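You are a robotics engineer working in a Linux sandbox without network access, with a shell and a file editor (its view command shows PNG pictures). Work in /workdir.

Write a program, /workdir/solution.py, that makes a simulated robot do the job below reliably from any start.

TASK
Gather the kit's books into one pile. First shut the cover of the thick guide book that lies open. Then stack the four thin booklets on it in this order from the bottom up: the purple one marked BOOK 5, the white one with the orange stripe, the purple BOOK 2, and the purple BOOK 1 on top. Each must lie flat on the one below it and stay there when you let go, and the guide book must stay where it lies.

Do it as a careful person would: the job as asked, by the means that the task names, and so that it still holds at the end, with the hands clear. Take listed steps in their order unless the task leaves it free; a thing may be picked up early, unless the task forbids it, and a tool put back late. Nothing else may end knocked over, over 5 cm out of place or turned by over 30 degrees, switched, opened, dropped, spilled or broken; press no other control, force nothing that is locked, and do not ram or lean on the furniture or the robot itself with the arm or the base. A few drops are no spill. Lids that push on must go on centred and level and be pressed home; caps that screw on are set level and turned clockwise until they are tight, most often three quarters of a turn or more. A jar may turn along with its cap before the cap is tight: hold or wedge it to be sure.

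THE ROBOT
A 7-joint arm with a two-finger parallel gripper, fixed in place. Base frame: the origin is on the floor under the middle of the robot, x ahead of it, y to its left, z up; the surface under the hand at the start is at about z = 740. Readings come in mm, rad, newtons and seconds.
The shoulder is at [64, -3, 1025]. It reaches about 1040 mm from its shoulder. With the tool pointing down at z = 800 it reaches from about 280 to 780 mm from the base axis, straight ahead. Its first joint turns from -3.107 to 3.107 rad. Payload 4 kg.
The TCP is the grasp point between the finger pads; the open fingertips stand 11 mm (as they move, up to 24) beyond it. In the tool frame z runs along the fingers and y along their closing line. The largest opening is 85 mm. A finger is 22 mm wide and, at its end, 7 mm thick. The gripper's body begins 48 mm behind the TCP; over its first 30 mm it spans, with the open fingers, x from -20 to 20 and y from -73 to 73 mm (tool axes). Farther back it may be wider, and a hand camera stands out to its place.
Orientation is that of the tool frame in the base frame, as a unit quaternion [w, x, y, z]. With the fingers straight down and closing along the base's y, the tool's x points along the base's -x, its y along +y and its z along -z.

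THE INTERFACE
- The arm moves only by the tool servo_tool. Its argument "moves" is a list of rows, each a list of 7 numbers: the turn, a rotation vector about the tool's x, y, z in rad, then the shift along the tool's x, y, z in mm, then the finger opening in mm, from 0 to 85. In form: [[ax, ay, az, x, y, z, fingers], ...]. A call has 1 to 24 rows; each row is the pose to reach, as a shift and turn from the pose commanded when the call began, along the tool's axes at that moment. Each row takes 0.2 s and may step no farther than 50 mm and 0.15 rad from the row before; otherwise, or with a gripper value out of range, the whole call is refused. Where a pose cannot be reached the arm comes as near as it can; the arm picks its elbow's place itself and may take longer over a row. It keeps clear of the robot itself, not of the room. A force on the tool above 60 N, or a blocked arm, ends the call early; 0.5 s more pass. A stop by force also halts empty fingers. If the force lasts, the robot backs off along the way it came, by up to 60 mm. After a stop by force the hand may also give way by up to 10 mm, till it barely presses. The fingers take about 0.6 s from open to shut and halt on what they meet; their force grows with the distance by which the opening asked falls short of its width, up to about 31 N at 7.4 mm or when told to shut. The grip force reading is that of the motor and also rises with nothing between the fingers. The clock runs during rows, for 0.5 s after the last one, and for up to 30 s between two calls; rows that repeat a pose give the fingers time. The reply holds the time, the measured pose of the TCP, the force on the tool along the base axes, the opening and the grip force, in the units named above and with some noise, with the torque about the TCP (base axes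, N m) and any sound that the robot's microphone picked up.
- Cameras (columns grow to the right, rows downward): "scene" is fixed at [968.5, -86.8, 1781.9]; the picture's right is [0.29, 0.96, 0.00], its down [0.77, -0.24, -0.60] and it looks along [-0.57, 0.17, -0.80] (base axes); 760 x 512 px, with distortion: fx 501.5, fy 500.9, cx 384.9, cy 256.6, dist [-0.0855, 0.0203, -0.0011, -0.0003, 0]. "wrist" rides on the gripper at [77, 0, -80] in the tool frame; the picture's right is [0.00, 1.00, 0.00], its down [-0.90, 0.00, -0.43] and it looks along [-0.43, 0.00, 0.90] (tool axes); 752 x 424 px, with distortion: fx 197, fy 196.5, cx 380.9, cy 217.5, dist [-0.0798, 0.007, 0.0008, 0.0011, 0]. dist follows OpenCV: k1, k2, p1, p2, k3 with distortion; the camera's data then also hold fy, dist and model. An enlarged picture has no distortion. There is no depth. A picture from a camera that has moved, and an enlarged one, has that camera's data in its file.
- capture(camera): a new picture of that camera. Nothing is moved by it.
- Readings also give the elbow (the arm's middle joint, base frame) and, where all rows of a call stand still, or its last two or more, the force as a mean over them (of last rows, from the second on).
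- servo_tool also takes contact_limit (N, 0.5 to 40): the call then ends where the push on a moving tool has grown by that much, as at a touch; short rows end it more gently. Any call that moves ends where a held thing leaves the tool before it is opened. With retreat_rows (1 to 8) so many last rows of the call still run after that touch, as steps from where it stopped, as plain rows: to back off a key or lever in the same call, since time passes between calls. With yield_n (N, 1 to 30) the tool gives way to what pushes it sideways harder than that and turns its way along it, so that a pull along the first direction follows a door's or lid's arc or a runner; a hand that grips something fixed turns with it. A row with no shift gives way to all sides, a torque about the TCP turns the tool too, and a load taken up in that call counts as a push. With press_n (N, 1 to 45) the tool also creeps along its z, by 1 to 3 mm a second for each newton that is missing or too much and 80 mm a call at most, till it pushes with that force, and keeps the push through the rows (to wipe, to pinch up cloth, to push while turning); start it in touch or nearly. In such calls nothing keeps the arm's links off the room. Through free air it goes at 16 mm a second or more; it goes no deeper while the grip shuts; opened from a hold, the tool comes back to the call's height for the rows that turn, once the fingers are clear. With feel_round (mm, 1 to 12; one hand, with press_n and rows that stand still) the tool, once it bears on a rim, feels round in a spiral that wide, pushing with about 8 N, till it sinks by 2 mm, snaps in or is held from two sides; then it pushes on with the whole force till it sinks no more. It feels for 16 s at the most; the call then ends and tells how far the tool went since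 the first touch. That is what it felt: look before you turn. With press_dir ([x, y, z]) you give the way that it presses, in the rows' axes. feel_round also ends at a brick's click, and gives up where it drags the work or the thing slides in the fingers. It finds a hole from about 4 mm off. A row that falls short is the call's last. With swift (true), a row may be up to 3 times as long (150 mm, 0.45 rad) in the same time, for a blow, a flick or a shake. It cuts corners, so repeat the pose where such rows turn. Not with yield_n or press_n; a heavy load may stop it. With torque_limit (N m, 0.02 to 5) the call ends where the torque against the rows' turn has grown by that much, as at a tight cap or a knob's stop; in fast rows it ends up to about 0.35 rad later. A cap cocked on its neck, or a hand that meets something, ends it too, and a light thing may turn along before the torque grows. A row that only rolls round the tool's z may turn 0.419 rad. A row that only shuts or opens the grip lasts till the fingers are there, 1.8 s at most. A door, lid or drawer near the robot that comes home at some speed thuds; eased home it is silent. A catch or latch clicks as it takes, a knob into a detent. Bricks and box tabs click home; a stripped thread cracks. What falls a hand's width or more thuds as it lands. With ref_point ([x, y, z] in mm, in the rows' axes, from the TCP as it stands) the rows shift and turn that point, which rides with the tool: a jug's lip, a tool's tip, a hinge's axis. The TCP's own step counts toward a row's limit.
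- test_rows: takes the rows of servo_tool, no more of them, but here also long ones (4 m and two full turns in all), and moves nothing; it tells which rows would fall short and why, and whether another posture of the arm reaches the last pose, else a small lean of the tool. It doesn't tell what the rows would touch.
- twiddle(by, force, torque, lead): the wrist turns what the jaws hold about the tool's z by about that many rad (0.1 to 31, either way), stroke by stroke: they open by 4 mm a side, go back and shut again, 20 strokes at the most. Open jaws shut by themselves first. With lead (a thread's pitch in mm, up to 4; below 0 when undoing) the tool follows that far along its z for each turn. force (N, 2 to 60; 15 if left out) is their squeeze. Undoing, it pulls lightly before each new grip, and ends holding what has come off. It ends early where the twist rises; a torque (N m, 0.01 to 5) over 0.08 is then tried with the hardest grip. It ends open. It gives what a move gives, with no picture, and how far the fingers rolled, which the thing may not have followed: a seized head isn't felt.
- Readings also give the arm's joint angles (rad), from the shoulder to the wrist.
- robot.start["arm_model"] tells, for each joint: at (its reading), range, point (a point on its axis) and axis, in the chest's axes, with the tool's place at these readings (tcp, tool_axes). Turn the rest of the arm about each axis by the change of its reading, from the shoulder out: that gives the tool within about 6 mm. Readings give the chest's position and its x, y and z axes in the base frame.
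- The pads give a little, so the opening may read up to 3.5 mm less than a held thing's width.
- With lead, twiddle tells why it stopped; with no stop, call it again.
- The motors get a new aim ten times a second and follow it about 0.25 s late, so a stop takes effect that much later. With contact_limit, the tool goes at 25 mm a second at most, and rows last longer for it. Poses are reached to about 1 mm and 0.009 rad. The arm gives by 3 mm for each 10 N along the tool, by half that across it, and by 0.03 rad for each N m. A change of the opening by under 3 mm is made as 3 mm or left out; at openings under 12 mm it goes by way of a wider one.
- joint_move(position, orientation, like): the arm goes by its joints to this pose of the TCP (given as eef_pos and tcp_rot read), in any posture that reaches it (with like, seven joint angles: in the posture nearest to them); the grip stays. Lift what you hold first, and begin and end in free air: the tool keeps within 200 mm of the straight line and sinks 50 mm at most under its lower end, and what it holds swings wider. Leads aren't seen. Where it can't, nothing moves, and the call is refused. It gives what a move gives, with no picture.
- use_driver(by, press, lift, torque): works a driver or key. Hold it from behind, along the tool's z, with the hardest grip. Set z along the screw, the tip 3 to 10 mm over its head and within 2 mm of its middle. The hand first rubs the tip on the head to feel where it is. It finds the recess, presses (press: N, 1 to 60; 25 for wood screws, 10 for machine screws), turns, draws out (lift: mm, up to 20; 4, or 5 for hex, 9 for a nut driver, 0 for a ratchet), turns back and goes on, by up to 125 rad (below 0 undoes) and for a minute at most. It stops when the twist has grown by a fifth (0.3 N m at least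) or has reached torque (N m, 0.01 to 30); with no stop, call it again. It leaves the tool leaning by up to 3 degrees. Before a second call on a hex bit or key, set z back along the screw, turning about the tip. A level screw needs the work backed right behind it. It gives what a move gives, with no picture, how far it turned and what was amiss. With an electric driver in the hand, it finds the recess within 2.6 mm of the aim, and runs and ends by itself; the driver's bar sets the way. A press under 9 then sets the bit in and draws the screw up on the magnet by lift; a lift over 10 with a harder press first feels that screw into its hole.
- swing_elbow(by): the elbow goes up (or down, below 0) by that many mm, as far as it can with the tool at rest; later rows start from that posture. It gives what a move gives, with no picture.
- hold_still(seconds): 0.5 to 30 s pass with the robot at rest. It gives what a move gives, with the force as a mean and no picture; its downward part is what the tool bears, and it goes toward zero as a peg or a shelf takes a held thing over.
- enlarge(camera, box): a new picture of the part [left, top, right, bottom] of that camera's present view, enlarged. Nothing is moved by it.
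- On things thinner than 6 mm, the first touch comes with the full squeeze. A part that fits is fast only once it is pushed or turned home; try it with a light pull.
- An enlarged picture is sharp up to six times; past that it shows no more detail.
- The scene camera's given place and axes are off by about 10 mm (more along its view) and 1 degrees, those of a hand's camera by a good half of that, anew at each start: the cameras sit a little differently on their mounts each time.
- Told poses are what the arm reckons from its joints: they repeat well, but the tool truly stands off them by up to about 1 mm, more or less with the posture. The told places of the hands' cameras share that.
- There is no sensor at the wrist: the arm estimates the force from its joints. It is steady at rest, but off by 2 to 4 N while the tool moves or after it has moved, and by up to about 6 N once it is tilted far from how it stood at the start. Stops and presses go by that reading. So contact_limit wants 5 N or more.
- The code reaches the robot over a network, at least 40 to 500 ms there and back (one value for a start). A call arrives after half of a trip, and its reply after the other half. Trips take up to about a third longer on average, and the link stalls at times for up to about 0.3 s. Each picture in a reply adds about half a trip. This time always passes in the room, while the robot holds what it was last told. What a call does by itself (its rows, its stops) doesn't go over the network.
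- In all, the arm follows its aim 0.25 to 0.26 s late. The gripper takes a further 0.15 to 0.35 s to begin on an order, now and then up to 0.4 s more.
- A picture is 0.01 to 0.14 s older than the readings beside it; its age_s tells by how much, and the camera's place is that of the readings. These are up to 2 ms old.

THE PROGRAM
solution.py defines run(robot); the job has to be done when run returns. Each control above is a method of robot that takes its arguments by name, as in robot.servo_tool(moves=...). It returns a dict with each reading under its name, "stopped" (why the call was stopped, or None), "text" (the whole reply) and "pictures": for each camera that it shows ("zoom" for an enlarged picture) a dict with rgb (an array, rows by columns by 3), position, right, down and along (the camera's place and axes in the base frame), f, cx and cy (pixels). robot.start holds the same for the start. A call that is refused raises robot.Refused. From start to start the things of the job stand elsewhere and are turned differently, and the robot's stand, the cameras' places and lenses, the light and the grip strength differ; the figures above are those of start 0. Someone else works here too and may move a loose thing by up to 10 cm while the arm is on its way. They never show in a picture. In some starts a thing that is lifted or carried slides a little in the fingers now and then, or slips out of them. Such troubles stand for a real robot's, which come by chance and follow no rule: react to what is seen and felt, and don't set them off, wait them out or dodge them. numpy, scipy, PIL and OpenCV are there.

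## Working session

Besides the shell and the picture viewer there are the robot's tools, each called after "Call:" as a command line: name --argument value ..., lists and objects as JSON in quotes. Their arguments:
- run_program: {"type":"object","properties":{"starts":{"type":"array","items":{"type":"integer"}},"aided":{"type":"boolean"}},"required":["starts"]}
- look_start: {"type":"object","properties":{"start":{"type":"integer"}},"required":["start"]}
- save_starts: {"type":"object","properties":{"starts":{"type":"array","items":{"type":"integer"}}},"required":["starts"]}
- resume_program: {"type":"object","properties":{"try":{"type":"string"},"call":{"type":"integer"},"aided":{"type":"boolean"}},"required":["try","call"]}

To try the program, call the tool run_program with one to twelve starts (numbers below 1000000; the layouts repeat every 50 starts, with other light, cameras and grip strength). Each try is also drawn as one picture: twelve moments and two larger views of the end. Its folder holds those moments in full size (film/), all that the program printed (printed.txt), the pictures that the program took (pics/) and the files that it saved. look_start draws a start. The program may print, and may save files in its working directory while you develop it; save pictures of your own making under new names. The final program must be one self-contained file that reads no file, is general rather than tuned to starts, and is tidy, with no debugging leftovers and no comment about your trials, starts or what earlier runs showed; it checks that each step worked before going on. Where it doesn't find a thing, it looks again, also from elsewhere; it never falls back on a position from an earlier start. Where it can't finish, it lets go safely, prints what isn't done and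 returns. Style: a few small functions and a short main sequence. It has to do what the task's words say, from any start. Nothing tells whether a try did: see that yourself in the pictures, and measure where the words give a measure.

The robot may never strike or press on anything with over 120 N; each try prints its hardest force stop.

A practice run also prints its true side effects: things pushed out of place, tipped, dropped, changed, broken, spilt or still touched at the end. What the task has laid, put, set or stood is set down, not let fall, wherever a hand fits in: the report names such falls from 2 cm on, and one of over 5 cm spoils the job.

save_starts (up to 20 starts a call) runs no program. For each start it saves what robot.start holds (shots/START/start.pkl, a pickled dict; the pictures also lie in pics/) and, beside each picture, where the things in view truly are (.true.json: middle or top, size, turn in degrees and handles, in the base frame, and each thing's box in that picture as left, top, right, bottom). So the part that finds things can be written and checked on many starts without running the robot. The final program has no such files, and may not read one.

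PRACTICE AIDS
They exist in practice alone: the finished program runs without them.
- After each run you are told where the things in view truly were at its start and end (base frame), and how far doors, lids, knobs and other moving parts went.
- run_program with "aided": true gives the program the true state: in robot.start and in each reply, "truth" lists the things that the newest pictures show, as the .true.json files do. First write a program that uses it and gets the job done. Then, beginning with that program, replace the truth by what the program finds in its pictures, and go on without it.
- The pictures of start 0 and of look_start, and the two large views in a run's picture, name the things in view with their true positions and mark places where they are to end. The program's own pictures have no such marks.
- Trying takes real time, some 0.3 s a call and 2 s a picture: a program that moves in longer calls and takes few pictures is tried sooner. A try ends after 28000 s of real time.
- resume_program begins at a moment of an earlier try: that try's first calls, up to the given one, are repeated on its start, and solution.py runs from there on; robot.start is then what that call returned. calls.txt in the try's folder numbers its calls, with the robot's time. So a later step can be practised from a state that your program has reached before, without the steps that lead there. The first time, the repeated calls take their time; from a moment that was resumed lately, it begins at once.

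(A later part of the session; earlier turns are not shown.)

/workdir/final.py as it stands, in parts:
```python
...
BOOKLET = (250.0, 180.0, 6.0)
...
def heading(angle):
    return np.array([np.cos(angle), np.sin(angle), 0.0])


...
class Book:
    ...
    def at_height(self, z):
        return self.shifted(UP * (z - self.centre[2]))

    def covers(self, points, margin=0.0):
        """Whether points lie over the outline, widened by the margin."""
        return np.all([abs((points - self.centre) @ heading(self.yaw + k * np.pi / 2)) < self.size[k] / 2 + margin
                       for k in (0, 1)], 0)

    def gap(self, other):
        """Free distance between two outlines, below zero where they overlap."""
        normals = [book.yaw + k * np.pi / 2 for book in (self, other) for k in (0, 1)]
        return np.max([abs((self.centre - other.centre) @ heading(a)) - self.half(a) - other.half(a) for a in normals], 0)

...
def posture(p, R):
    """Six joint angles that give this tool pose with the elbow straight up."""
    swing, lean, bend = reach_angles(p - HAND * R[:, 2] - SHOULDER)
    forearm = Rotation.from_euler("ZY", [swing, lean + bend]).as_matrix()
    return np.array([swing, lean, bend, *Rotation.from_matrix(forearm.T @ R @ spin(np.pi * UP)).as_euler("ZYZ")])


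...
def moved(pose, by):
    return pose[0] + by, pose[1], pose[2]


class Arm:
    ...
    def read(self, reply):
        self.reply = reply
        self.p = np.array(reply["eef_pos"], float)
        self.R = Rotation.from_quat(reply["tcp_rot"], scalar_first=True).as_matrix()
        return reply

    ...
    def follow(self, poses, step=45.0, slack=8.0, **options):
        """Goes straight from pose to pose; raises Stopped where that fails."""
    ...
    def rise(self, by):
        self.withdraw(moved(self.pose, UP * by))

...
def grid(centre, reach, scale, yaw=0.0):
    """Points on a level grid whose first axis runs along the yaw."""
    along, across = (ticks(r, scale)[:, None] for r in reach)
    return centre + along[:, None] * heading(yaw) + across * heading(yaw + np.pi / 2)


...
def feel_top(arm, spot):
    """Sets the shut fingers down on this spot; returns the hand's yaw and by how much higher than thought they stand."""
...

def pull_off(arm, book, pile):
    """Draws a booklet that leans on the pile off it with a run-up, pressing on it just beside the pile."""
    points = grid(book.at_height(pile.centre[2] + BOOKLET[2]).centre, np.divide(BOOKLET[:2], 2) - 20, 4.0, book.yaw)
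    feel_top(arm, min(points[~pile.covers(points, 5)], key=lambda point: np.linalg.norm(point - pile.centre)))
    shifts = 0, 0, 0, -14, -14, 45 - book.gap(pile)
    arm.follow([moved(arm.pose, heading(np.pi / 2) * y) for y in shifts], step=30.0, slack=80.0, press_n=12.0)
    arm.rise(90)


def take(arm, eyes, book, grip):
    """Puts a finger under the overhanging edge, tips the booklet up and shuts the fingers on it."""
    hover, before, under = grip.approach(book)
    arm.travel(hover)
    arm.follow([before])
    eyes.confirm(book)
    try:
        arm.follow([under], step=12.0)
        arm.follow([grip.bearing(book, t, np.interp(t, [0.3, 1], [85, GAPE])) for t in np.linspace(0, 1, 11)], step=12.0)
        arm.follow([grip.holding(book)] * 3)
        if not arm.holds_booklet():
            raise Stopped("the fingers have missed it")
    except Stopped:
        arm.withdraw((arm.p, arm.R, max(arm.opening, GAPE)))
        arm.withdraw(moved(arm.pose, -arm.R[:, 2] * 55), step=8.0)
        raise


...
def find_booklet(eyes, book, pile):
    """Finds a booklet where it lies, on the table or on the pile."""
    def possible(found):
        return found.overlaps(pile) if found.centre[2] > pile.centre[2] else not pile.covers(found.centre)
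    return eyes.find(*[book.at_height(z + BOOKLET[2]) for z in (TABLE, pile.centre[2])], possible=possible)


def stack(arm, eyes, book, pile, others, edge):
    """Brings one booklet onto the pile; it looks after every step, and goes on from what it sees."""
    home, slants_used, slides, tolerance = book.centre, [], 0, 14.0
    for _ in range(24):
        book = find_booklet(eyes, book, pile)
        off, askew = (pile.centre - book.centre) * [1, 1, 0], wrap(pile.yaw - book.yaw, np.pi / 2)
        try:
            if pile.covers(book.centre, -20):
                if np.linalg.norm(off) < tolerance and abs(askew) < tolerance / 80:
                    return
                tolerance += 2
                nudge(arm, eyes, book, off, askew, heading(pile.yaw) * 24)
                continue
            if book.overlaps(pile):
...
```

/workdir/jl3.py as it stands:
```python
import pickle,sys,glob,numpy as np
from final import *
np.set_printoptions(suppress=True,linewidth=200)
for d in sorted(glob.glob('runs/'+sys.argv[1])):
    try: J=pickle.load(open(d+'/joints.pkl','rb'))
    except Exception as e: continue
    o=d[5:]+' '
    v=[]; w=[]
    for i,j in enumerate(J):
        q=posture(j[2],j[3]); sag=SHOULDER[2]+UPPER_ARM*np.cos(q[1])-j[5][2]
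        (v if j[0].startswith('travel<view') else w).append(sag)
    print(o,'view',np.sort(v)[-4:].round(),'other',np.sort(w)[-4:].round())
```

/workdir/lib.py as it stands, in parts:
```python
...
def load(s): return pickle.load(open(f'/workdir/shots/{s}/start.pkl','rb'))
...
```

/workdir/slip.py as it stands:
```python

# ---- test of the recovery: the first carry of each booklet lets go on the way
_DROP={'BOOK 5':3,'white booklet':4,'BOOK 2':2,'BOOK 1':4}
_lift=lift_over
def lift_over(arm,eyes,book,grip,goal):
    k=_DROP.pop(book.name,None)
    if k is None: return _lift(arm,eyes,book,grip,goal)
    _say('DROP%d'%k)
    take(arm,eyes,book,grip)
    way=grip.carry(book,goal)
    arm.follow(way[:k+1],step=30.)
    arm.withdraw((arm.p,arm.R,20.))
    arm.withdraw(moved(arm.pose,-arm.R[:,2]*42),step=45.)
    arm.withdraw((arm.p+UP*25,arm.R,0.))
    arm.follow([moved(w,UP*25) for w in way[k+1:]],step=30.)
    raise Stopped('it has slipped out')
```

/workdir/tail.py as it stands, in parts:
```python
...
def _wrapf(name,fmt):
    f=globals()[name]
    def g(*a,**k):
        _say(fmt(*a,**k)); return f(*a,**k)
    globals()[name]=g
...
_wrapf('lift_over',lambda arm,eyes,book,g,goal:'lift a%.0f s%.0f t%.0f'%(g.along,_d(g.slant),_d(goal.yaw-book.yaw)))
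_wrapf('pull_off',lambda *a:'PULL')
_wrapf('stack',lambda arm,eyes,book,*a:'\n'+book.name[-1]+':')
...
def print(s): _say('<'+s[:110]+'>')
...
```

```bash
cd /workdir && python - <<'EOF'
s=open('final.py').read()
a=s.index("def pull_off(arm"); b=s.index("def take(arm")
s=s[:a]+'''def pull_off(arm, book, pile, caught):
    """Draws a booklet that leans on the pile off it; with a run-up where its low edge has caught on the table."""
    points = grid(book.at_height(pile.centre[2] + BOOKLET[2]).centre, np.divide(BOOKLET[:2], 2) - 20, 4.0, book.yaw)
    feel_top(arm, min(points[~pile.covers(points, 5)], key=lambda point: np.linalg.norm(point - pile.centre)))
    shifts = 0, 0, -14 * caught, -14 * caught, min(35 - book.gap(pile), 110)
    poses = [moved(arm.pose, heading(np.pi / 2) * y) for y in shifts]
    arm.follow(poses, step=30.0 if caught else 6.0, slack=80.0, press_n=12.0)
    arm.rise(90)


'''+s[b:]
s=s.replace("pull_off(arm, book, pile)\n","pull_off(arm, book, pile, caught=np.linalg.norm(book.centre - last.centre) < 8)\n")
s=s.replace("        book = find_booklet(eyes, book, pile)\n","        last, book = book, find_booklet(eyes, book, pile)\n")
open('final.py','w').write(s)
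t=open('tail.py').read()
t=t.replace("_wrapf('pull_off',lambda *a:'PULL')","_wrapf('pull_off',lambda *a,caught:'PULL'+'R'*int(caught))")
open('tail.py','w').write(t)
EOF
cat final.py tail.py slip.py > solution.py; python -c "import solution"; sed -n '/^def feel_top/,$p' final.py
```

```text
def feel_top(arm, spot):
    """Sets the shut fingers down on this spot; returns the hand's yaw and by how much higher than thought they stand."""
    yaw = np.arctan2(spot[1], spot[0] - SHOULDER[0])
    arm.travel(pressing(spot + UP * 90, yaw))
    arm.follow([pressing(spot + UP * 12, yaw)])
    if not arm.touch_down(spot[2] + 22 - TABLE):
        raise Stopped("nothing is under the fingers")
    return yaw, (arm.p - pressing(spot, yaw)[0])[2]


def drag(arm, eyes, book, corners, turn=0.0, pace=12.0):
    """Presses on the booklet and draws it through a list of shifts; while it slides it turns with the fingers."""
    path = []
    for begin, end in zip(corners, corners[1:]):
        path += list(np.linspace(begin, end, int(np.linalg.norm(end - begin) / pace) + 2)[1:])
    path = [corners[0], corners[0], 0.3 * path[0], *path]
    turns = np.r_[0, 0, np.linspace(0, turn, len(path) - 2)]
    yaw, higher = feel_top(arm, book.centre)
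    eyes.confirm(book)
    poses = [pressing(book.centre + by + UP * (higher - PRESS_DEPTH), yaw + angle) for by, angle in zip(path, turns)]
    arm.follow(poses[:24], step=49.0, slack=25.0)
    arm.rise(90)


def nudge(arm, eyes, book, shift, turn, stroke):
    """Shifts a booklet gently and turns it, with as many strokes to and fro as the turn needs."""
    strokes = round((abs(turn) / TURN_RATE - np.linalg.norm(shift)) / np.linalg.norm(2 * stroke) + 0.3)
    drag(arm, eyes, book, [0 * shift, shift, *[shift + stroke, shift] * strokes], turn)


def straighten(arm, eyes, book, edge):
    """Turns a booklet square to the table's edge, and brings it over the edge."""
    turn = -wrap(book.yaw, np.pi / 2)
    outward = edge - OVERHANG + replace(book, yaw=book.yaw + turn).half(0) - book.centre[0]
    nudge(arm, eyes, book, heading(0) * outward, turn, heading(0) * 32)


def slide(arm, eyes, book, shift, home):
    """Slides a booklet briskly; one that has caught on the table is drawn back toward its home first, for a run-up."""
    corners = slide_corners(shift)
    back = np.clip(0.7 * (home - book.centre)[1], -90, 90)
    if back * shift[1] < 0 and min(abs(back), abs(shift[1])) > 15:
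        corners[1] = shift[0], back, 0
    drag(arm, eyes, book, corners, pace=40.0)


def pull_off(arm, book, pile, caught):
    """Draws a booklet that leans on the pile off it; with a run-up where its low edge has caught on the table."""
    points = grid(book.at_height(pile.centre[2] + BOOKLET[2]).centre, np.divide(BOOKLET[:2], 2) - 20, 4.0, book.yaw)
    feel_top(arm, min(points[~pile.covers(points, 5)], key=lambda point: np.linalg.norm(point - pile.centre)))
    shifts = 0, 0, -14 * caught, -14 * caught, min(35 - book.gap(pile), 110)
    poses = [moved(arm.pose, heading(np.pi / 2) * y) for y in shifts]
    arm.follow(poses, step=30.0 if caught else 6.0, slack=80.0, press_n=12.0)
    arm.rise(90)


def take(arm, eyes, book, grip):
    """Puts a finger under the overhanging edge, tips the booklet up and shuts the fingers on it."""
    hover, before, under = grip.approach(book)
    arm.travel(hover)
    arm.follow([before])
    eyes.confirm(book)
    try:
        arm.follow([under], step=12.0)
        arm.follow([grip.bearing(book, t, np.interp(t, [0.3, 1], [85, GAPE])) for t in np.linspace(0, 1, 11)], step=12.0)
        arm.follow([grip.holding(book)] * 3)
        if not arm.holds_booklet():
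            raise Stopped("the fingers have missed it")
    except Stopped:
        arm.withdraw((arm.p, arm.R, max(arm.opening, GAPE)))
        arm.withdraw(moved(arm.pose, -arm.R[:, 2] * 55), step=8.0)
        raise


def lay(arm, grip, goal):
    """Stands the low edge down, lowers the held edge and draws the finger out."""
    opened, low, free, above = grip.release(goal)
    with suppress(Stopped):
        arm.follow([grip.holding(goal)], step=6.0)
    if not arm.holds_booklet():
        raise Stopped("it has slipped out")
    with suppress(Stopped):
        arm.follow([(*opened[:2], opening) for opening in (12, 20, 28, 36, 42, GAPE, GAPE)])
    arm.withdraw(low, step=8.0)
    arm.withdraw(free, step=6.0)
    arm.withdraw(above)


def lift_over(arm, eyes, book, grip, goal):
    """Carries the booklet to its goal; if the way is barred, it is laid back."""
    take(arm, eyes, book, grip)
    way = grip.carry(book, goal)
    try:
        arm.follow(way, step=30.0)
    except Stopped:
        if arm.holds_booklet():
            arm.withdraw(way[0])
            lay(arm, grip, book)
        raise
    lay(arm, grip, goal)


def shut_guide(arm, eyes, guide):
    """Swings the cover over until the guide is seen to be shut; returns the shut guide."""
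    for _ in range(5):
        guide = eyes.find(replace(guide, pattern=OPEN), replace(guide, pattern=SHUT))
        if guide.pattern is SHUT and not cover_lies_out(eyes.picture(), guide):
            return guide.at_height(TABLE + GUIDE[2])
        (hover, before, hooked), arc, (free, above) = plan_cover(guide)
        try:
            arm.travel(hover)
            eyes.confirm(guide)
            arm.follow([before])
            arm.follow([hooked], step=12.0)
            arm.follow(arc, step=25.0)
            arm.follow([free], step=5.0)
            arm.follow([above])
        except Stopped as stop:
            print(f"cover: {stop}")
            arm.withdraw(moved(arm.pose, -arm.R[:, 2] * 40), step=8.0)
            arm.rise(90)
    raise Stuck("the cover does not shut")


def find_booklet(eyes, book, pile):
    """Finds a booklet where it lies, on the table or on the pile."""
    def possible(found):
        return found.overlaps(pile) if found.centre[2] > pile.centre[2] else not pile.covers(found.centre)
    return eyes.find(*[book.at_height(z + BOOKLET[2]) for z in (TABLE, pile.centre[2])], possible=possible)


def stack(arm, eyes, book, pile, others, edge):
    """Brings one booklet onto the pile; it looks after every step, and goes on from what it sees."""
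    home, slants_used, slides, tolerance = book.centre, [], 0, 14.0
    for _ in range(24):
        last, book = book, find_booklet(eyes, book, pile)
        off, askew = (pile.centre - book.centre) * [1, 1, 0], wrap(pile.yaw - book.yaw, np.pi / 2)
        try:
            if pile.covers(book.centre, -20):
                if np.linalg.norm(off) < tolerance and abs(askew) < tolerance / 80:
                    return
                tolerance += 2
                nudge(arm, eyes, book, off, askew, heading(pile.yaw) * 24)
                continue
            if book.overlaps(pile):
                pull_off(arm, book, pile, caught=np.linalg.norm(book.centre - last.centre) < 8)
                continue
            merit, shift, grip, goal = plan_move(book, pile, others, edge, slants_used, slides)
            if merit < -5 and abs(wrap(book.yaw, np.pi / 2)) > np.radians(4):
                straighten(arm, eyes, book, edge)
            elif grip is None:
                raise Stuck(f"no way to take {book.name}")
            elif shift.any():
                slide(arm, eyes, book, shift, home)
                book, slides = book.shifted(shift), slides + 1
            else:
                slants_used.append(grip.slant)
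                lift_over(arm, eyes, book, grip, goal)
                book = goal
        except Stopped as stop:
            print(f"{book.name}: {stop}")
            arm.rise(90)
    raise Stuck(f"{book.name} does not come to lie on the pile")


def run(robot):
    arm = Arm(robot)
    eyes = Eyes(arm)
    to_do = ["shut the guide", *[f"stack {name}" for name in ORDER]]
    try:
        arm.unfold(viewpoint(np.array([600, 0, TABLE]), 440))
        eyes.calibrate()
        guide, booklets, edge = eyes.survey()
        pile = shut_guide(arm, eyes, guide)
        to_do.pop(0)
        while booklets:
            stack(arm, eyes, booklets.pop(0), pile, booklets, edge)
            pile = pile.shifted(UP * BOOKLET[2])
            to_do.pop(0)
        print("The guide is shut and the four booklets are stacked on it.")
    except Stuck as reason:
        print(f"Stopped: {reason}. Not done: {', '.join(to_do)}.")
```

Call:
resume_program --try "035_start6" --call 1

```text
start 6: the program ran to its end; ended at 683 s after 310 calls; force stops 0; side effects: booklet was dropped, not set down; picture: runs/042_start6/film.png
truly, at the start (base frame, mm): guide book cover middle [450.0, -480.0, 772.0], turned to 175.0 degrees (shut 0.0, open 175.0); plan booklet middle [440.0, -10.0, 743.0], turned -90.0 degrees; assembly guide book middle [450.0, -270.0, 751.0], turned 90.0 degrees; plan booklet middle [451.0, 257.0, 743.0], turned 95.0 degrees; plan booklet middle [440.0, 480.0, 743.0], turned -90.0 degrees; plan booklet middle [440.0, 670.0, 743.0], turned -90.0 degrees
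truly, at the end (base frame, mm): guide book cover middle [450.0, -270.0, 763.0], turned to -0.0 degrees (shut 0.0, open 175.0); plan booklet middle [457.0, -282.0, 767.0], turned -90.0 degrees; assembly guide book middle [450.0, -270.0, 751.0], turned 90.0 degrees; plan booklet middle [453.0, -281.0, 773.0], turned 89.0 degrees; plan booklet middle [451.0, -269.0, 778.0], turned -90.0 degrees; plan booklet middle [451.0, -272.0, 784.0], turned -87.0 degrees; finished parts tray middle [670.0, -140.0, 754.0], turned -90.0 degrees; plate cleaner spray trigger middle [800.0, -190.0, 920.0], turned to -0.0 degrees (shut 0.0, open 20.0); sponge middle [665.0, 15.0, 756.0]; long screw tray middle [775.0, -90.0, 750.0], turned -86.0 degrees; plate cleaner spray middle [830.0, -185.0, 852.0], turned 10.0 degrees
truly, parts that move: guide book cover turns from 0 (shut) to 175 (open) degrees: 175 at the start, -0 to 175 on the way, -0 at the end; plate cleaner spray trigger turns from 0 (shut) to 20 (open) degrees: -0 at the start, -0 to -0 on the way, -0 at the end; parts scale tare button slides from 0 (shut) to 2 (open) mm: -0 at the start, -0 to -0 on the way, -0 at the end; foot block jaw slides from 0 (shut) to 3 (open) mm: 3 at the start, 3 to 3 on the way, 3 at the end; dryer dial turns from -45 (shut) to 45 (open) degrees: -45 at the start, -45 to -45 on the way, -45 at the end; orange pulley bearing slides from 0 (shut) to 6 (open) mm: 0 at the start, 0 to 0 on the way, 0 at the end
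? n7 edge 332.9 err[ 6  6 -8] [-2 0 0] [2 0 0] 
5: [0 -2 0] slide -27 -50 [2 2 0] DROP3 <BOOK 5: it has slipped out> [14 -102 12^] PULL [4 87 -12] slide -19 0 [2 0 0] lift a-56 s35 t0 [14 4 0^] 
t: [2 0 0] slide -41 -300 [2 2 -1] DROP4 <white booklet: it has slipped out> [20 -145 10^] PULL [0 98 -13] PULL [0 -4 0] PULLR [14 28 -8] NUDGE -35 -0 7 [-8 4 -0] NUDGE -27 -0 7 [-25 0 4] lift a-28 s48 t3 [24 -2 0^] NUDGE -14 2 0 [-15 2 0^] 
2: [0 2 0] slide -27 -540 [-2 -2 0] DROP2 <BOOK 2: it has slipped out> [5 -78 5^] PULL [6 54 -5] PULL [0 -2 0] PULLR [3 18 2] slide -15 0 [2 2 0] lift a-56 s35 t-2 [10 2 0^] 
1: [0 2 0] slide -27 -730 [5 13 4] DROP4 <BOOK 1: it has slipped out> [65 -200 5^] NUDGE -31 -25 -9 [-32 -26 -6^] <The guide is shut and the four booklets are stacked on it.> t681 elbow 1135 j3 1.9
```

```bash
cd /workdir && cp final.py final_v2.py && cat final.py tail.py > solution.py && python -c "import solution"
```

```text
(no output)
```

Call:
run_program --starts '[54,55,57,58,59,62,63,64,69,74,79,81]'

```text
start 54: the program ran to its end; ended at 351 s after 148 calls; force stops 0; side effects: none; picture: runs/043_start54/film.png
truly, at the start (base frame, mm): guide book cover middle [500.0, -530.0, 772.0], turned to 175.0 degrees (shut 0.0, open 175.0); plan booklet middle [490.0, -60.0, 743.0], turned -90.0 degrees; assembly guide book middle [500.0, -320.0, 751.0], turned 90.0 degrees; plan booklet middle [487.0, 202.0, 743.0], turned -93.0 degrees; plan booklet middle [477.0, 414.0, 743.0], turned -91.0 degrees; plan booklet middle [490.0, 620.0, 743.0], turned -90.0 degrees
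truly, at the end (base frame, mm): guide book cover middle [500.0, -320.0, 763.0], turned to -0.0 degrees (shut 0.0, open 175.0); plan booklet middle [497.0, -319.0, 767.0], turned -90.0 degrees; assembly guide book middle [500.0, -320.0, 751.0], turned 90.0 degrees; plan booklet middle [511.0, -319.0, 773.0], turned -88.0 degrees; plan booklet middle [492.0, -322.0, 778.0], turned -90.0 degrees; plan booklet middle [506.0, -317.0, 784.0], turned -89.0 degrees; finished parts tray middle [720.0, -190.0, 754.0], turned -90.0 degrees; plate cleaner spray trigger middle [850.0, -240.0, 920.0], turned to -0.0 degrees (shut 0.0, open 20.0); sponge middle [715.0, -35.0, 756.0]
truly, parts that move: guide book cover turns from 0 (shut) to 175 (open) degrees: 175 at the start, -0 to 175 on the way, -0 at the end; plate cleaner spray trigger turns from 0 (shut) to 20 (open) degrees: -0 at the start, -0 to -0 on the way, -0 at the end; parts scale tare button slides from 0 (shut) to 2 (open) mm: -0 at the start, -0 to -0 on the way, -0 at the end; dryer dial turns from -45 (shut) to 45 (open) degrees: -45 at the start, -45 to -45 on the way, -45 at the end
n7 edge 381.7 err[ 3  1 -4] [-2 0 0] [2 0 0] 
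5: [0 -2 0] slide -28 -50 [2 2 0] lift a0 s35 t0 [5 2 0^] 
t: [0 0 0] slide -25 -300 [-2 5 2] lift a0 s48 t1 [18 2 2^] 
2: [0 -2 0] slide -15 -520 [2 16 -2] lift a0 s48 t2 [0 -0 0^] 
1: [0 0 0] slide -28 -730 [2 2 0] lift a0 s35 t0 [14 4 2^] <The guide is shut and the four booklets are stacked on it.> t350 elbow 1137 j3 1.6

start 55: the program ran to its end; ended at 417 s after 149 calls; force stops 0; side effects: none; picture: runs/043_start55/film.png
truly, at the start (base frame, mm): guide book cover middle [450.0, -480.0, 772.0], turned to 175.0 degrees (shut 0.0, open 175.0); plan booklet middle [440.0, -10.0, 743.0], turned -90.0 degrees; assembly guide book middle [450.0, -270.0, 751.0], turned 90.0 degrees; plan booklet middle [469.0, 245.0, 743.0], turned 2.0 degrees; plan booklet middle [440.0, 480.0, 743.0], turned -90.0 degrees; plan booklet middle [440.0, 670.0, 743.0], turned -90.0 degrees; sponge middle [665.0, 15.0, 756.0]; plate cleaner spray trigger middle [800.0, -190.0, 920.0], turned to -0.0 degrees (shut 0.0, open 20.0); finished parts tray middle [670.0, -140.0, 754.0], turned -90.0 degrees; short steel rod middle [616.0, 175.0, 745.0], turned -55.0 degrees; short steel rod middle [637.0, 161.0, 745.0], turned 162.0 degrees
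truly, at the end (base frame, mm): guide book cover middle [450.0, -270.0, 763.0], turned to -0.0 degrees (shut 0.0, open 175.0); plan booklet middle [446.0, -269.0, 767.0], turned -90.0 degrees; assembly guide book middle [450.0, -270.0, 751.0], turned 90.0 degrees; plan booklet middle [450.0, -277.0, 773.0], turned -90.0 degrees; plan booklet middle [448.0, -271.0, 778.0], turned -89.0 degrees; plan booklet middle [447.0, -271.0, 784.0], turned -90.0 degrees; finished parts tray middle [670.0, -140.0, 754.0], turned -90.0 degrees; plate cleaner spray trigger middle [800.0, -190.0, 920.0], turned to -0.0 degrees (shut 0.0, open 20.0); sponge middle [665.0, 15.0, 756.0]
truly, parts that move: guide book cover turns from 0 (shut) to 175 (open) degrees: 175 at the start, -0 to 175 on the way, -0 at the end; plate cleaner spray trigger turns from 0 (shut) to 20 (open) degrees: -0 at the start, -0 to -0 on the way, -0 at the end; parts scale tare button slides from 0 (shut) to 2 (open) mm: -0 at the start, -0 to -0 on the way, -0 at the end; foot block jaw slides from 0 (shut) to 3 (open) mm: 3 at the start, 3 to 3 on the way, 3 at the end
? n7 edge 330.4 err[-4  5  3] [-2 -2 0] [0 -2 0] 
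5: [-2 -2 0] slide -28 -50 [2 -2 -2] lift a-28 s48 t2 [5 2 0^] 
t: [0 0 0] slide -93 -110 [6 16 -2] lift a0 s-35 t-90 [0 -15 0^] 
2: [2 0 0] slide -30 -540 [0 12 0] lift a-28 s48 t0 [4 0 1^] 
1: [2 0 0] slide -30 -730 [-2 4 -2] lift a-28 s48 t2 [6 0 0^] <The guide is shut and the four booklets are stacked on it.> t415 elbow 1114 j3 1.3

start 57: the program ran to its end; ended at 389 s after 156 calls; force stops 0; side effects: none; picture: runs/043_start57/film.png
truly, at the start (base frame, mm): guide book cover middle [277.0, -320.0, 772.0], turned to 175.0 degrees (shut 0.0, open 175.0); plan booklet middle [494.0, 33.0, 743.0], turned -180.0 degrees; assembly guide book middle [482.0, -276.0, 751.0], turned 12.0 degrees; plan booklet middle [490.0, 290.0, 743.0], turned -90.0 degrees; plan booklet middle [490.0, 480.0, 743.0], turned -90.0 degrees; plan booklet middle [490.0, 670.0, 743.0], turned -90.0 degrees
truly, at the end (base frame, mm): guide book cover middle [482.0, -278.0, 763.0], turned to -0.0 degrees (shut 0.0, open 175.0); plan booklet middle [483.0, -277.0, 767.0], turned -164.0 degrees; assembly guide book middle [482.0, -278.0, 751.0], turned 13.0 degrees; plan booklet middle [493.0, -287.0, 773.0], turned -163.0 degrees; plan booklet middle [484.0, -283.0, 778.0], turned -167.0 degrees; plan booklet middle [482.0, -286.0, 784.0], turned -167.0 degrees; finished parts tray middle [720.0, -140.0, 754.0], turned -90.0 degrees; sponge middle [715.0, 15.0, 756.0]
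truly, parts that move: guide book cover turns from 0 (shut) to 175 (open) degrees: 175 at the start, -0 to 175 on the way, -0 at the end; plate cleaner spray trigger turns from 0 (shut) to 20 (open) degrees: -0 at the start, -0 to -0 on the way, -0 at the end; parts scale tare button slides from 0 (shut) to 2 (open) mm: -0 at the start, -0 to -0 on the way, -0 at the end
? n7 edge 379.4 err[-4  3  4] [0 2 -1] <cover: it has been moved> [0 0 0] [0 -2 1] 
5: [0 -2 0] slide -69 0 [0 0 0] lift a-91 s48 t13 [10 4 3^] 
t: [0 2 0] slide -31 -110 [0 0 0] lift a0 s-20 t-77 [12 -16 5^] 
2: [0 2 0] slide -31 -300 [0 -2 0] lift a0 s-20 t-77 [3 -12 1^] 
1: [0 0 0] slide -31 -490 [2 0 0] lift a0 s-20 t-77 [2 -16 -1^] <The guide is shut and the four booklets are stacked on it.> t387 elbow 1051 j3 1.6

start 58: the program ran to its end; ended at 411 s after 175 calls; force stops 0; side effects: none; picture: runs/043_start58/film.png
truly, at the start (base frame, mm): guide book cover middle [500.0, -480.0, 772.0], turned to 175.0 degrees (shut 0.0, open 175.0); plan booklet middle [509.0, 25.0, 743.0], turned 19.0 degrees; assembly guide book middle [500.0, -270.0, 751.0], turned 90.0 degrees; plan booklet middle [490.0, 290.0, 743.0], turned -90.0 degrees; plan booklet middle [490.0, 480.0, 743.0], turned -90.0 degrees; plan booklet middle [490.0, 670.0, 743.0], turned -90.0 degrees
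truly, at the end (base frame, mm): guide book cover middle [500.0, -270.0, 763.0], turned to -0.0 degrees (shut 0.0, open 175.0); plan booklet middle [503.0, -270.0, 767.0], turned -91.0 degrees; assembly guide book middle [500.0, -270.0, 751.0], turned 90.0 degrees; plan booklet middle [503.0, -269.0, 773.0], turned -90.0 degrees; plan booklet middle [501.0, -270.0, 778.0], turned -89.0 degrees; plan booklet middle [499.0, -271.0, 784.0], turned -90.0 degrees; finished parts tray middle [720.0, -140.0, 754.0], turned -90.0 degrees; plate cleaner spray trigger middle [850.0, -190.0, 920.0], turned to -0.0 degrees (shut 0.0, open 20.0); sponge middle [715.0, 15.0, 756.0]
truly, parts that move: guide book cover turns from 0 (shut) to 175 (open) degrees: 175 at the start, -0 to 175 on the way, -0 at the end; plate cleaner spray trigger turns from 0 (shut) to 20 (open) degrees: -0 at the start, -0 to -0 on the way, -0 at the end; parts scale tare button slides from 0 (shut) to 2 (open) mm: -0 at the start, -0 to -0 on the way, -0 at the end; dryer dial turns from -45 (shut) to 45 (open) degrees: -45 at the start, -45 to -45 on the way, -45 at the end
? n7 edge 380.1 err[ 3 10 -4] [-2 -2 0] [2 2 0] 
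5: [2 0 0] NUDGE -85 -0 -20 [-84 0 -17] slide -1 30 <BOOK 5: it has been moved> [58 -35 4] NUDGE -60 -0 -6 [-58 -2 -6] slide -1 70 [0 -2 0] lift a0 s-48 t-90 [2 -8 -2^] 
t: [0 0 0] slide -30 -350 [4 10 -2] lift a-28 s48 t2 [6 0 1^] 
2: [0 0 0] slide -30 -540 [2 10 -2] lift a-28 s48 t2 [8 0 0^] 
1: [0 2 0] slide -30 -730 [-2 0 -1] lift a0 s48 t1 [6 -2 0^] <The guide is shut and the four booklets are stacked on it.> t409 elbow 1065 j3 1.6

start 59: the program ran to its end; ended at 456 s after 181 calls; force stops 0; side effects: none; picture: runs/043_start59/film.png
truly, at the start (base frame, mm): guide book cover middle [500.0, -530.0, 772.0], turned to 175.0 degrees (shut 0.0, open 175.0); plan booklet middle [478.0, -14.0, 743.0], turned 179.0 degrees; assembly guide book middle [500.0, -320.0, 751.0], turned 90.0 degrees; plan booklet middle [490.0, 240.0, 743.0], turned -90.0 degrees; plan booklet middle [490.0, 430.0, 743.0], turned -90.0 degrees; plan booklet middle [490.0, 620.0, 743.0], turned -90.0 degrees
truly, at the end (base frame, mm): guide book cover middle [500.0, -320.0, 763.0], turned to -0.0 degrees (shut 0.0, open 175.0); plan booklet middle [505.0, -326.0, 767.0], turned -177.0 degrees; assembly guide book middle [500.0, -320.0, 751.0], turned 90.0 degrees; plan booklet middle [508.0, -317.0, 773.0], turned -89.0 degrees; plan booklet middle [504.0, -319.0, 778.0], turned -90.0 degrees; plan booklet middle [496.0, -318.0, 784.0], turned -89.0 degrees; finished parts tray middle [720.0, -190.0, 754.0], turned -90.0 degrees; sponge middle [715.0, -35.0, 756.0]
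truly, parts that move: guide book cover turns from 0 (shut) to 175 (open) degrees: 175 at the start, -0 to 175 on the way, -0 at the end; plate cleaner spray trigger turns from 0 (shut) to 20 (open) degrees: -0 at the start, -0 to -0 on the way, -0 at the end; inner tension plunger slides from 0 (shut) to 2 (open) mm: 0 at the start, 0 to 0 on the way, 0 at the end; parts scale tare button slides from 0 (shut) to 2 (open) mm: -0 at the start, -0 to -0 on the way, -0 at the end
n7 edge 381.6 err[ 2 -1 -4] [0 0 0] [0 0 0] 
5: [0 0 -1] slide -53 10 [0 -2 0] lift a91 s-35 t-89 <BOOK 5: the arm fell short> [0 0 0] lift a46 s-48 t-89 <BOOK 5: the arm fell short> [0 0 0] lift a91 s-35 t-89 <BOOK 5: the arm fell short> [0 0 0] lift a46 s-48 t-89 <BOOK 5: the arm fell short> [0 0 0] lift a-91 s48 t1 [12 2 4^] 
t: [0 0 0] slide -28 -350 [2 2 -1] lift a0 s48 t1 [12 5 2^] 
2: [0 0 0] slide -28 -540 [2 2 0] lift a0 s35 t0 [13 4 0^] 
1: [0 0 0] slide -28 -730 [0 4 -3] lift a0 s48 t3 [5 3 0^] <The guide is shut and the four booklets are stacked on it.> t454 elbow 1069 j3 2.7

start 62: the program ran to its end; ended at 374 s after 147 calls; force stops 0; side effects: none; picture: runs/043_start62/film.png
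truly, at the start (base frame, mm): guide book cover middle [197.0, -397.0, 772.0], turned to 175.0 degrees (shut 0.0, open 175.0); plan booklet middle [371.0, -51.0, 743.0], turned -171.0 degrees; assembly guide book middle [405.0, -367.0, 751.0], turned 8.0 degrees; plan booklet middle [394.0, 198.0, 743.0], turned 88.0 degrees; plan booklet middle [390.0, 430.0, 743.0], turned -90.0 degrees; plan booklet middle [390.0, 620.0, 743.0], turned -90.0 degrees; plate cleaner spray trigger middle [750.0, -240.0, 920.0], turned to -0.0 degrees (shut 0.0, open 20.0); finished parts tray middle [620.0, -190.0, 754.0], turned -90.0 degrees; sponge middle [615.0, -35.0, 756.0]
truly, at the end (base frame, mm): guide book cover middle [405.0, -370.0, 763.0], turned to -0.0 degrees (shut 0.0, open 175.0); plan booklet middle [410.0, -369.0, 767.0], turned -171.0 degrees; assembly guide book middle [405.0, -370.0, 751.0], turned 9.0 degrees; plan booklet middle [404.0, -381.0, 773.0], turned 7.0 degrees; plan booklet middle [405.0, -369.0, 778.0], turned -171.0 degrees; plan booklet middle [404.0, -367.0, 784.0], turned -171.0 degrees; finished parts tray middle [620.0, -190.0, 754.0], turned -90.0 degrees; plate cleaner spray trigger middle [750.0, -240.0, 920.0], turned to -0.0 degrees (shut 0.0, open 20.0); spare nut bag middle [521.0, -652.0, 749.0], turned -90.0 degrees; sponge middle [615.0, -35.0, 756.0]
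truly, parts that move: guide book cover turns from 0 (shut) to 175 (open) degrees: 175 at the start, -0 to 175 on the way, -0 at the end; plate cleaner spray trigger turns from 0 (shut) to 20 (open) degrees: -0 at the start, -0 to -0 on the way, -0 at the end; foot block jaw slides from 0 (shut) to 3 (open) mm: 3 at the start, 3 to 3 on the way, 3 at the end; parts scale tare button slides from 0 (shut) to 2 (open) mm: -0 at the start, -0 to -0 on the way, -0 at the end
n7 edge 280.7 err[-1  5  7] [0 0 0] [0 -4 1] 
5: [0 -2 -0] slide -45 -40 [2 0 6] lift a0 s35 t-6 [16 4 0^] 
t: [0 0 0] slide -34 -130 [0 2 0] lift a0 s-48 t-79 [0 -20 -2^] 
2: [0 0 0] slide -29 -350 [-2 2 0] lift a0 s-48 t-81 [2 -6 0^] 
1: [0 -2 0] slide -29 -540 [5 22 -5] lift a0 s-48 t-76 [2 -5 0^] <The guide is shut and the four booklets are stacked on it.> t372 elbow 1072 j3 1.3

start 63: the program ran to its end; ended at 388 s after 148 calls; force stops 0; side effects: none; picture: runs/043_start63/film.png
truly, at the start (base frame, mm): guide book cover middle [167.0, -324.0, 772.0], turned to 175.0 degrees (shut 0.0, open 175.0); plan booklet middle [398.0, -34.0, 743.0], turned -103.0 degrees; assembly guide book middle [377.0, -327.0, 751.0], turned -1.0 degrees; plan booklet middle [390.0, 290.0, 743.0], turned -90.0 degrees; plan booklet middle [390.0, 480.0, 743.0], turned -90.0 degrees; plan booklet middle [375.0, 713.0, 743.0], turned -88.0 degrees; sponge middle [615.0, 15.0, 756.0]; short steel rod middle [566.0, 175.0, 745.0], turned -55.0 degrees; short steel rod middle [587.0, 161.0, 745.0], turned 162.0 degrees; clamp thumb screw middle [700.0, 178.0, 798.0], turned -90.0 degrees; plate cleaner spray trigger middle [750.0, -190.0, 920.0], turned to -0.0 degrees (shut 0.0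, open 20.0); short steel rod middle [635.0, 183.0, 745.0], turned -5.0 degrees; foot block jaw middle [700.0, 192.0, 770.0], slid to 3.0 (shut 0.0, open 3.0)
truly, at the end (base frame, mm): guide book cover middle [377.0, -329.0, 763.0], turned to -0.0 degrees (shut 0.0, open 175.0); plan booklet middle [375.0, -338.0, 767.0], turned -180.0 degrees; assembly guide book middle [377.0, -329.0, 751.0], turned 0.0 degrees; plan booklet middle [377.0, -337.0, 773.0], turned -180.0 degrees; plan booklet middle [376.0, -330.0, 778.0], turned 180.0 degrees; plan booklet middle [376.0, -328.0, 784.0], turned 180.0 degrees; finished parts tray middle [620.0, -140.0, 754.0], turned -90.0 degrees; plate cleaner spray trigger middle [750.0, -190.0, 920.0], turned to -0.0 degrees (shut 0.0, open 20.0); spare nut bag middle [521.0, -602.0, 749.0], turned -90.0 degrees
truly, parts that move: guide book cover turns from 0 (shut) to 175 (open) degrees: 175 at the start, -0 to 175 on the way, -0 at the end; plate cleaner spray trigger turns from 0 (shut) to 20 (open) degrees: -0 at the start, -0 to -0 on the way, -0 at the end; foot block jaw slides from 0 (shut) to 3 (open) mm: 3 at the start, 3 to 3 on the way, 3 at the end; parts scale tare button slides from 0 (shut) to 2 (open) mm: -0 at the start, -0 to -0 on the way, -0 at the end
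n7 edge 281.6 err[-5  1 -1] [0 0 1] [0 -4 0] 
5: [0 0 0] slide -38 90 [2 -2 0] lift a0 s-35 t-77 [-0 -15 0^] 
t: [0 -2 0] slide -27 -210 [3 5 -1] lift a0 s-48 t-89 [0 -15 0^] 
2: [2 -2 0] slide -28 -400 [0 3 0] lift a0 s-48 t-90 [-0 -8 0^] 
1: [0 -2 0] slide -13 -510 [2 0 0] lift a0 s-48 t-92 [0 -6 0^] <The guide is shut and the four booklets are stacked on it.> t385 elbow 1134 j3 1.4

start 64: the program ran to its end; ended at 431 s after 183 calls; force stops 0; side effects: none; picture: runs/043_start64/film.png
truly, at the start (base frame, mm): guide book cover middle [500.0, -480.0, 772.0], turned to 175.0 degrees (shut 0.0, open 175.0); plan booklet middle [529.0, 1.0, 743.0], turned -178.0 degrees; assembly guide book middle [500.0, -270.0, 751.0], turned 90.0 degrees; plan booklet middle [490.0, 290.0, 743.0], turned -90.0 degrees; plan booklet middle [490.0, 480.0, 743.0], turned -90.0 degrees; plan booklet middle [490.0, 670.0, 743.0], turned -90.0 degrees
truly, at the end (base frame, mm): guide book cover middle [500.0, -270.0, 763.0], turned to -0.0 degrees (shut 0.0, open 175.0); assembly guide book middle [500.0, -270.0, 751.0], turned 90.0 degrees; plan booklet middle [495.0, -271.0, 773.0], turned -90.0 degrees; plan booklet middle [499.0, -269.0, 778.0], turned -90.0 degrees; plan booklet middle [494.0, -271.0, 784.0], turned -91.0 degrees; finished parts tray middle [720.0, -140.0, 754.0], turned -90.0 degrees; plate cleaner spray trigger middle [850.0, -190.0, 920.0], turned to -0.0 degrees (shut 0.0, open 20.0); sponge middle [715.0, 15.0, 756.0]
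truly, parts that move: guide book cover turns from 0 (shut) to 175 (open) degrees: 175 at the start, -0 to 175 on the way, -0 at the end; plate cleaner spray trigger turns from 0 (shut) to 20 (open) degrees: -0 at the start, -0 to -0 on the way, -0 at the end; inner tension plunger slides from 0 (shut) to 2 (open) mm: 0 at the start, 0 to 0 on the way, 0 at the end; parts scale tare button slides from 0 (shut) to 2 (open) mm: -0 at the start, -0 to -0 on the way, -0 at the end
? n7 edge 381.0 err[ 4  3 -2] [-2 0 0] [0 0 0] 
5: [0 -2 -0] slide -104 50 [2 2 0] lift a0 s-48 t-92 [2 32 2^] NUDGE -2 -40 -2 [0 -38 -2^] 
t: [0 -2 0] slide -29 -350 <white booklet: it has been moved> [30 -70 1] slide -59 -270 [3 8 -1] lift a-28 s48 t0 [3 -2 0^] 
2: [0 0 0] slide -29 -540 [3 6 -2] lift a-28 s48 t2 [3 0 0^] 
1: [0 0 0] slide -29 -730 [3 198 0] slide -3 -200 [0 200 0] slide 0 -200 [0 0 0] lift a0 s48 t0 [4 0 0^] <The guide is shut and the four booklets are stacked on it.> t429 elbow 1066 j3 1.2

start 69: the program ran to its end; ended at 377 s after 166 calls; force stops 0; side effects: none; picture: runs/043_start69/film.png
truly, at the start (base frame, mm): guide book cover middle [267.0, -341.0, 772.0], turned to 175.0 degrees (shut 0.0, open 175.0); plan booklet middle [501.0, -42.0, 743.0], turned 88.0 degrees; assembly guide book middle [476.0, -354.0, 751.0], turned -4.0 degrees; plan booklet middle [497.0, 273.0, 743.0], turned -85.0 degrees; plan booklet middle [490.0, 480.0, 743.0], turned -90.0 degrees; plan booklet middle [490.0, 670.0, 743.0], turned -90.0 degrees
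truly, at the end (base frame, mm): guide book cover middle [476.0, -355.0, 763.0], turned to -0.0 degrees (shut 0.0, open 175.0); plan booklet middle [478.0, -356.0, 767.0], turned -3.0 degrees; assembly guide book middle [476.0, -355.0, 751.0], turned -3.0 degrees; plan booklet middle [473.0, -366.0, 773.0], turned 176.0 degrees; plan booklet middle [477.0, -355.0, 778.0], turned 178.0 degrees; plan booklet middle [472.0, -367.0, 784.0], turned 176.0 degrees; finished parts tray middle [720.0, -140.0, 754.0], turned -90.0 degrees; spare nut bag middle [621.0, -602.0, 749.0], turned -90.0 degrees; plate cleaner spray trigger middle [850.0, -190.0, 920.0], turned to -0.0 degrees (shut 0.0, open 20.0)
truly, parts that move: guide book cover turns from 0 (shut) to 175 (open) degrees: 175 at the start, -0 to 175 on the way, -0 at the end; plate cleaner spray trigger turns from 0 (shut) to 20 (open) degrees: -0 at the start, -0 to -0 on the way, -0 at the end; parts scale tare button slides from 0 (shut) to 2 (open) mm: -0 at the start, -0 to -0 on the way, -0 at the end; dryer dial turns from -45 (shut) to 45 (open) degrees: -45 at the start, -45 to -45 on the way, -45 at the end
? n7 edge 381.5 err[ 2  3 -8] [0 0 0] [0 -2 0] 
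5: [0 -2 0] slide -40 90 [0 -2 -0] lift a0 s-48 t-91 [2 -10 1^] 
t: [0 0 0] slide -35 -60 <white booklet: it has been moved> [22 -23 0] slide -57 -30 [2 2 0] lift a0 s-20 t-99 [-4 -18 -1^] 
2: [0 -2 0] slide -29 -300 [2 2 0] lift a0 s-20 t-93 [8 -25 5^] NUDGE -9 16 -5 [-8 16 -4^] 
1: [0 0 0] slide -29 -420 [2 8 -3] lift a0 s-5 t-90 [-5 -20 0^] <The guide is shut and the four booklets are stacked on it.> t375 elbow 1083 j3 1.3

start 74: the program ran to its end; ended at 356 s after 147 calls; force stops 0; side effects: none; picture: runs/043_start74/film.png
truly, at the start (base frame, mm): guide book cover middle [243.0, -357.0, 772.0], turned to 175.0 degrees (shut 0.0, open 175.0); plan booklet middle [474.0, -38.0, 743.0], turned 3.0 degrees; assembly guide book middle [452.0, -342.0, 751.0], turned 4.0 degrees; plan booklet middle [440.0, 290.0, 743.0], turned -90.0 degrees; plan booklet middle [440.0, 480.0, 743.0], turned -90.0 degrees; plan booklet middle [440.0, 670.0, 743.0], turned -90.0 degrees
truly, at the end (base frame, mm): guide book cover middle [452.0, -343.0, 763.0], turned to -0.0 degrees (shut 0.0, open 175.0); plan booklet middle [444.0, -343.0, 767.0], turned 5.0 degrees; assembly guide book middle [452.0, -343.0, 751.0], turned 5.0 degrees; plan booklet middle [450.0, -340.0, 773.0], turned -176.0 degrees; plan booklet middle [451.0, -336.0, 778.0], turned -176.0 degrees; plan booklet middle [450.0, -346.0, 784.0], turned -176.0 degrees; finished parts tray middle [670.0, -140.0, 754.0], turned -90.0 degrees; spare nut bag middle [571.0, -602.0, 749.0], turned -90.0 degrees
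truly, parts that move: guide book cover turns from 0 (shut) to 175 (open) degrees: 175 at the start, -0 to 175 on the way, -0 at the end; parts scale tare button slides from 0 (shut) to 2 (open) mm: -0 at the start, -0 to -0 on the way, -0 at the end; plate cleaner spray trigger turns from 0 (shut) to 20 (open) degrees: -0 at the start, -0 to -0 on the way, -0 at the end
n7 edge 330.5 err[-5 -2  5] [2 2 -0] [-2 -2 0] 
5: [0 -2 0] slide -100 -10 [-2 0 -1] lift a-46 s48 t3 [2 0 0^] 
t: [0 0 0] slide -28 -170 [0 0 2] lift a0 s-48 t-87 [0 -5 -0^] 
2: [0 0 0] slide -30 -360 [0 5 7] lift a0 s-48 t-93 [0 -2 -0^] 
1: [0 0 0] slide -30 -550 [-2 5 -1] lift a0 s-35 t-84 [0 -12 -0^] <The guide is shut and the four booklets are stacked on it.> t354 elbow 1093 j3 1.3

start 79: the program ran to its end; ended at 378 s after 150 calls; force stops 0; side effects: none; picture: runs/043_start79/film.png
truly, at the start (base frame, mm): guide book cover middle [285.0, -522.0, 772.0], turned to 175.0 degrees (shut 0.0, open 175.0); plan booklet middle [490.0, -260.0, 743.0], turned -90.0 degrees; assembly guide book middle [490.0, -565.0, 751.0], turned -12.0 degrees; plan booklet middle [484.0, -12.0, 743.0], turned -173.0 degrees; plan booklet middle [490.0, 230.0, 743.0], turned -90.0 degrees; plan booklet middle [490.0, 420.0, 743.0], turned -90.0 degrees
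truly, at the end (base frame, mm): guide book cover middle [490.0, -565.0, 763.0], turned to -0.0 degrees (shut 0.0, open 175.0); plan booklet middle [498.0, -565.0, 767.0], turned -102.0 degrees; assembly guide book middle [490.0, -565.0, 751.0], turned -12.0 degrees; plan booklet middle [497.0, -569.0, 773.0], turned 167.0 degrees; plan booklet middle [490.0, -570.0, 778.0], turned 168.0 degrees; plan booklet middle [490.0, -573.0, 784.0], turned 168.0 degrees; finished parts tray middle [720.0, -390.0, 754.0], turned -90.0 degrees; plate cleaner spray trigger middle [850.0, -440.0, 920.0], turned to -0.0 degrees (shut 0.0, open 20.0); sponge middle [715.0, -235.0, 756.0]
truly, parts that move: guide book cover turns from 0 (shut) to 175 (open) degrees: 175 at the start, -0 to 175 on the way, -0 at the end; parts scale tare button slides from 0 (shut) to 2 (open) mm: -0 at the start, -0 to -0 on the way, -0 at the end; plate cleaner spray trigger turns from 0 (shut) to 20 (open) degrees: -0 at the start, -0 to -0 on the way, -0 at the end; foot block jaw slides from 0 (shut) to 3 (open) mm: 3 at the start, 3 to 3 on the way, 3 at the end
? n7 edge 381.0 err[1 6 5] [0 0 0] [2 0 0] 
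5: [0 0 0] slide -28 -30 [4 0 0] lift a0 s5 t-12 [16 -2 0^] 
t: [0 0 0] slide -58 -240 [2 10 10] lift a0 s-5 t-29 [16 -5 -0^] 
2: [-2 0 0] slide -28 -50 [0 0 0] lift a0 s-20 t-102 [-3 -14 0^] 
1: [0 0 0] slide -29 -240 [2 12 -0] lift a0 s-20 t-102 [-2 -16 -0^] <The guide is shut and the four booklets are stacked on it.> t376 elbow 1123 j3 1.3

start 81: the program ran to its end; ended at 370 s after 166 calls; force stops 0; side effects: none; picture: runs/043_start81/film.png
truly, at the start (base frame, mm): guide book cover middle [228.0, -240.0, 772.0], turned to 175.0 degrees (shut 0.0, open 175.0); plan booklet middle [445.0, 21.0, 743.0], turned -79.0 degrees; assembly guide book middle [433.0, -283.0, 751.0], turned -12.0 degrees; plan booklet middle [448.0, 269.0, 743.0], turned 88.0 degrees; plan booklet middle [440.0, 480.0, 743.0], turned -90.0 degrees; plan booklet middle [440.0, 670.0, 743.0], turned -90.0 degrees; sponge middle [665.0, 15.0, 756.0]; plate cleaner spray trigger middle [800.0, -190.0, 920.0], turned to -0.0 degrees (shut 0.0, open 20.0)
truly, at the end (base frame, mm): guide book cover middle [433.0, -283.0, 763.0], turned to -0.0 degrees (shut 0.0, open 175.0); plan booklet middle [432.0, -284.0, 767.0], turned 169.0 degrees; assembly guide book middle [433.0, -283.0, 751.0], turned -12.0 degrees; plan booklet middle [432.0, -276.0, 773.0], turned -12.0 degrees; plan booklet middle [430.0, -287.0, 778.0], turned 167.0 degrees; plan booklet middle [432.0, -281.0, 784.0], turned 168.0 degrees; finished parts tray middle [670.0, -140.0, 754.0], turned -90.0 degrees; sponge middle [665.0, 15.0, 756.0]
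truly, parts that move: guide book cover turns from 0 (shut) to 175 (open) degrees: 175 at the start, -0 to 175 on the way, -0 at the end; plate cleaner spray trigger turns from 0 (shut) to 20 (open) degrees: -0 at the start, -0 to -0 on the way, -0 at the end; parts scale tare button slides from 0 (shut) to 2 (open) mm: -0 at the start, -0 to -0 on the way, -0 at the end
? n7 edge 332.2 err[6 3 5] [0 0 0] [-2 0 0] 
5: [2 -2 0] NUDGE -34 -0 -11 [-35 2 -4] NUDGE 1 0 -7 [3 0 -6] slide -2 30 [2 -2 0] lift a28 s-48 t-103 [-2 -10 0^] 
t: [0 -2 0] slide -38 -160 [0 2 0] lift a0 s-35 t-100 [-2 -4 0^] 
2: [2 -2 0] slide -29 -360 [0 12 0] lift a0 s-35 t-102 [-4 -13 -1^] 
1: [2 0 0] slide -29 -550 [4 4 0] lift a0 s-35 t-102 [-2 -8 -0^] <The guide is shut and the four booklets are stacked on it.> t369 elbow 1017 j3 2.2
```

```bash
cd /workdir && python - <<'EOF'
import pickle,numpy as np
from final import *
np.set_printoptions(suppress=True,linewidth=200)
J=pickle.load(open('runs/043_start59/joints.pkl','rb'))
k=[i for i,j in enumerate(J) if j[0].startswith('travel<take')]
for i in range(k[0]-1,k[2]+1):
    j=J[i]; print(i,j[0][:20].ljust(20),round(j[1]),np.round(j[2]).astype(int),np.round(j[4],1),np.round(posture(j[2],j[3]),1),np.round(j[5]).astype(int),np.round(j[8]).astype(int),round(j[7]),(j[6] or '')[:60])
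EOF
python jl3.py '043*'
```

```text
27 travel<view_from     126 [364  -2 988] [ 1.9  0.2  2.1  2.2 -0.3  0.9  0.4] [-0.  -0.1  2.1  0.   0.9  0. ] [  47   90 1436] [-1  1  1] 85 
28 travel<take          134 [297  15 886] [ 3.1 -0.8  1.9  2.4  1.   1.6  0.3] [ 0.8  0.4  2.3 -0.7  1.  -0.9] [ 361  -13 1318] [ 0  3 -1] 85 
29 travel<take          136 [299  16 886] [ 3.1 -1.1  1.6  2.4  1.   1.8  0.2] [ 0.9  0.4  2.3 -0.7  1.  -1. ] [ 422  -17 1240] [0 2 0] 85 
30 withdraw<rise        137 [299  16 977] [ 2.9 -0.7  1.6  2.3  0.8  1.8  0.6] [ 0.9  0.2  2.2 -0.6  1.3 -1.2] [ 305  -54 1363] [ 0  2 -1] 85 
31 travel<view_from     143 [325  14 977] [ 1.9 -0.4  1.3  2.2  0.6  1.2 -0.2] [ 0.2 -0.   2.1 -0.1  1.  -0.3] [ 120 -156 1411] [-2  2 -1] 85 
32 travel<view_from     145 [363  -4 988] [ 1.5 -0.4  1.2  2.2  0.5  1.  -0.6] [-0.  -0.1  2.1  0.   0.9 -0. ] [  64 -165 1412] [-1  3 -1] 85 
33 travel<take          154 [290   3 884] [ 3.  -0.8  1.8  2.3  1.   1.6  0.3] [ 0.7  0.4  2.3 -0.6  1.  -1. ] [ 368  -46 1308] [ 0  1 -1] 85 
043_start54  view [27. 30. 34. 49.] other [ 68.  74.  80. 103.]
043_start55  view [13. 17. 17. 22.] other [ 88.  88.  98. 101.]
043_start57  view [18. 18. 21. 24.] other [132. 133. 143. 161.]
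043_start58  view [25. 29. 34. 35.] other [69. 76. 81. 81.]
043_start59  view [ 47.  48.  54. 120.] other [170. 185. 213. 215.]
043_start62  view [12. 15. 16. 22.] other [140. 143. 145. 160.]
043_start63  view [17. 18. 19. 22.] other [ 25. 115. 119. 131.]
043_start64  view [26. 26. 29. 29.] other [64. 66. 75. 78.]
043_start69  view [50. 52. 54. 55.] other [ 78. 131. 136. 152.]
043_start74  view [16. 18. 20. 24.] other [ 98. 128. 135. 151.]
043_start79  view [29. 31. 33. 44.] other [ 67. 139. 146. 152.]
043_start81  view [119. 121. 150. 154.] other [182. 188. 190. 195.]
```

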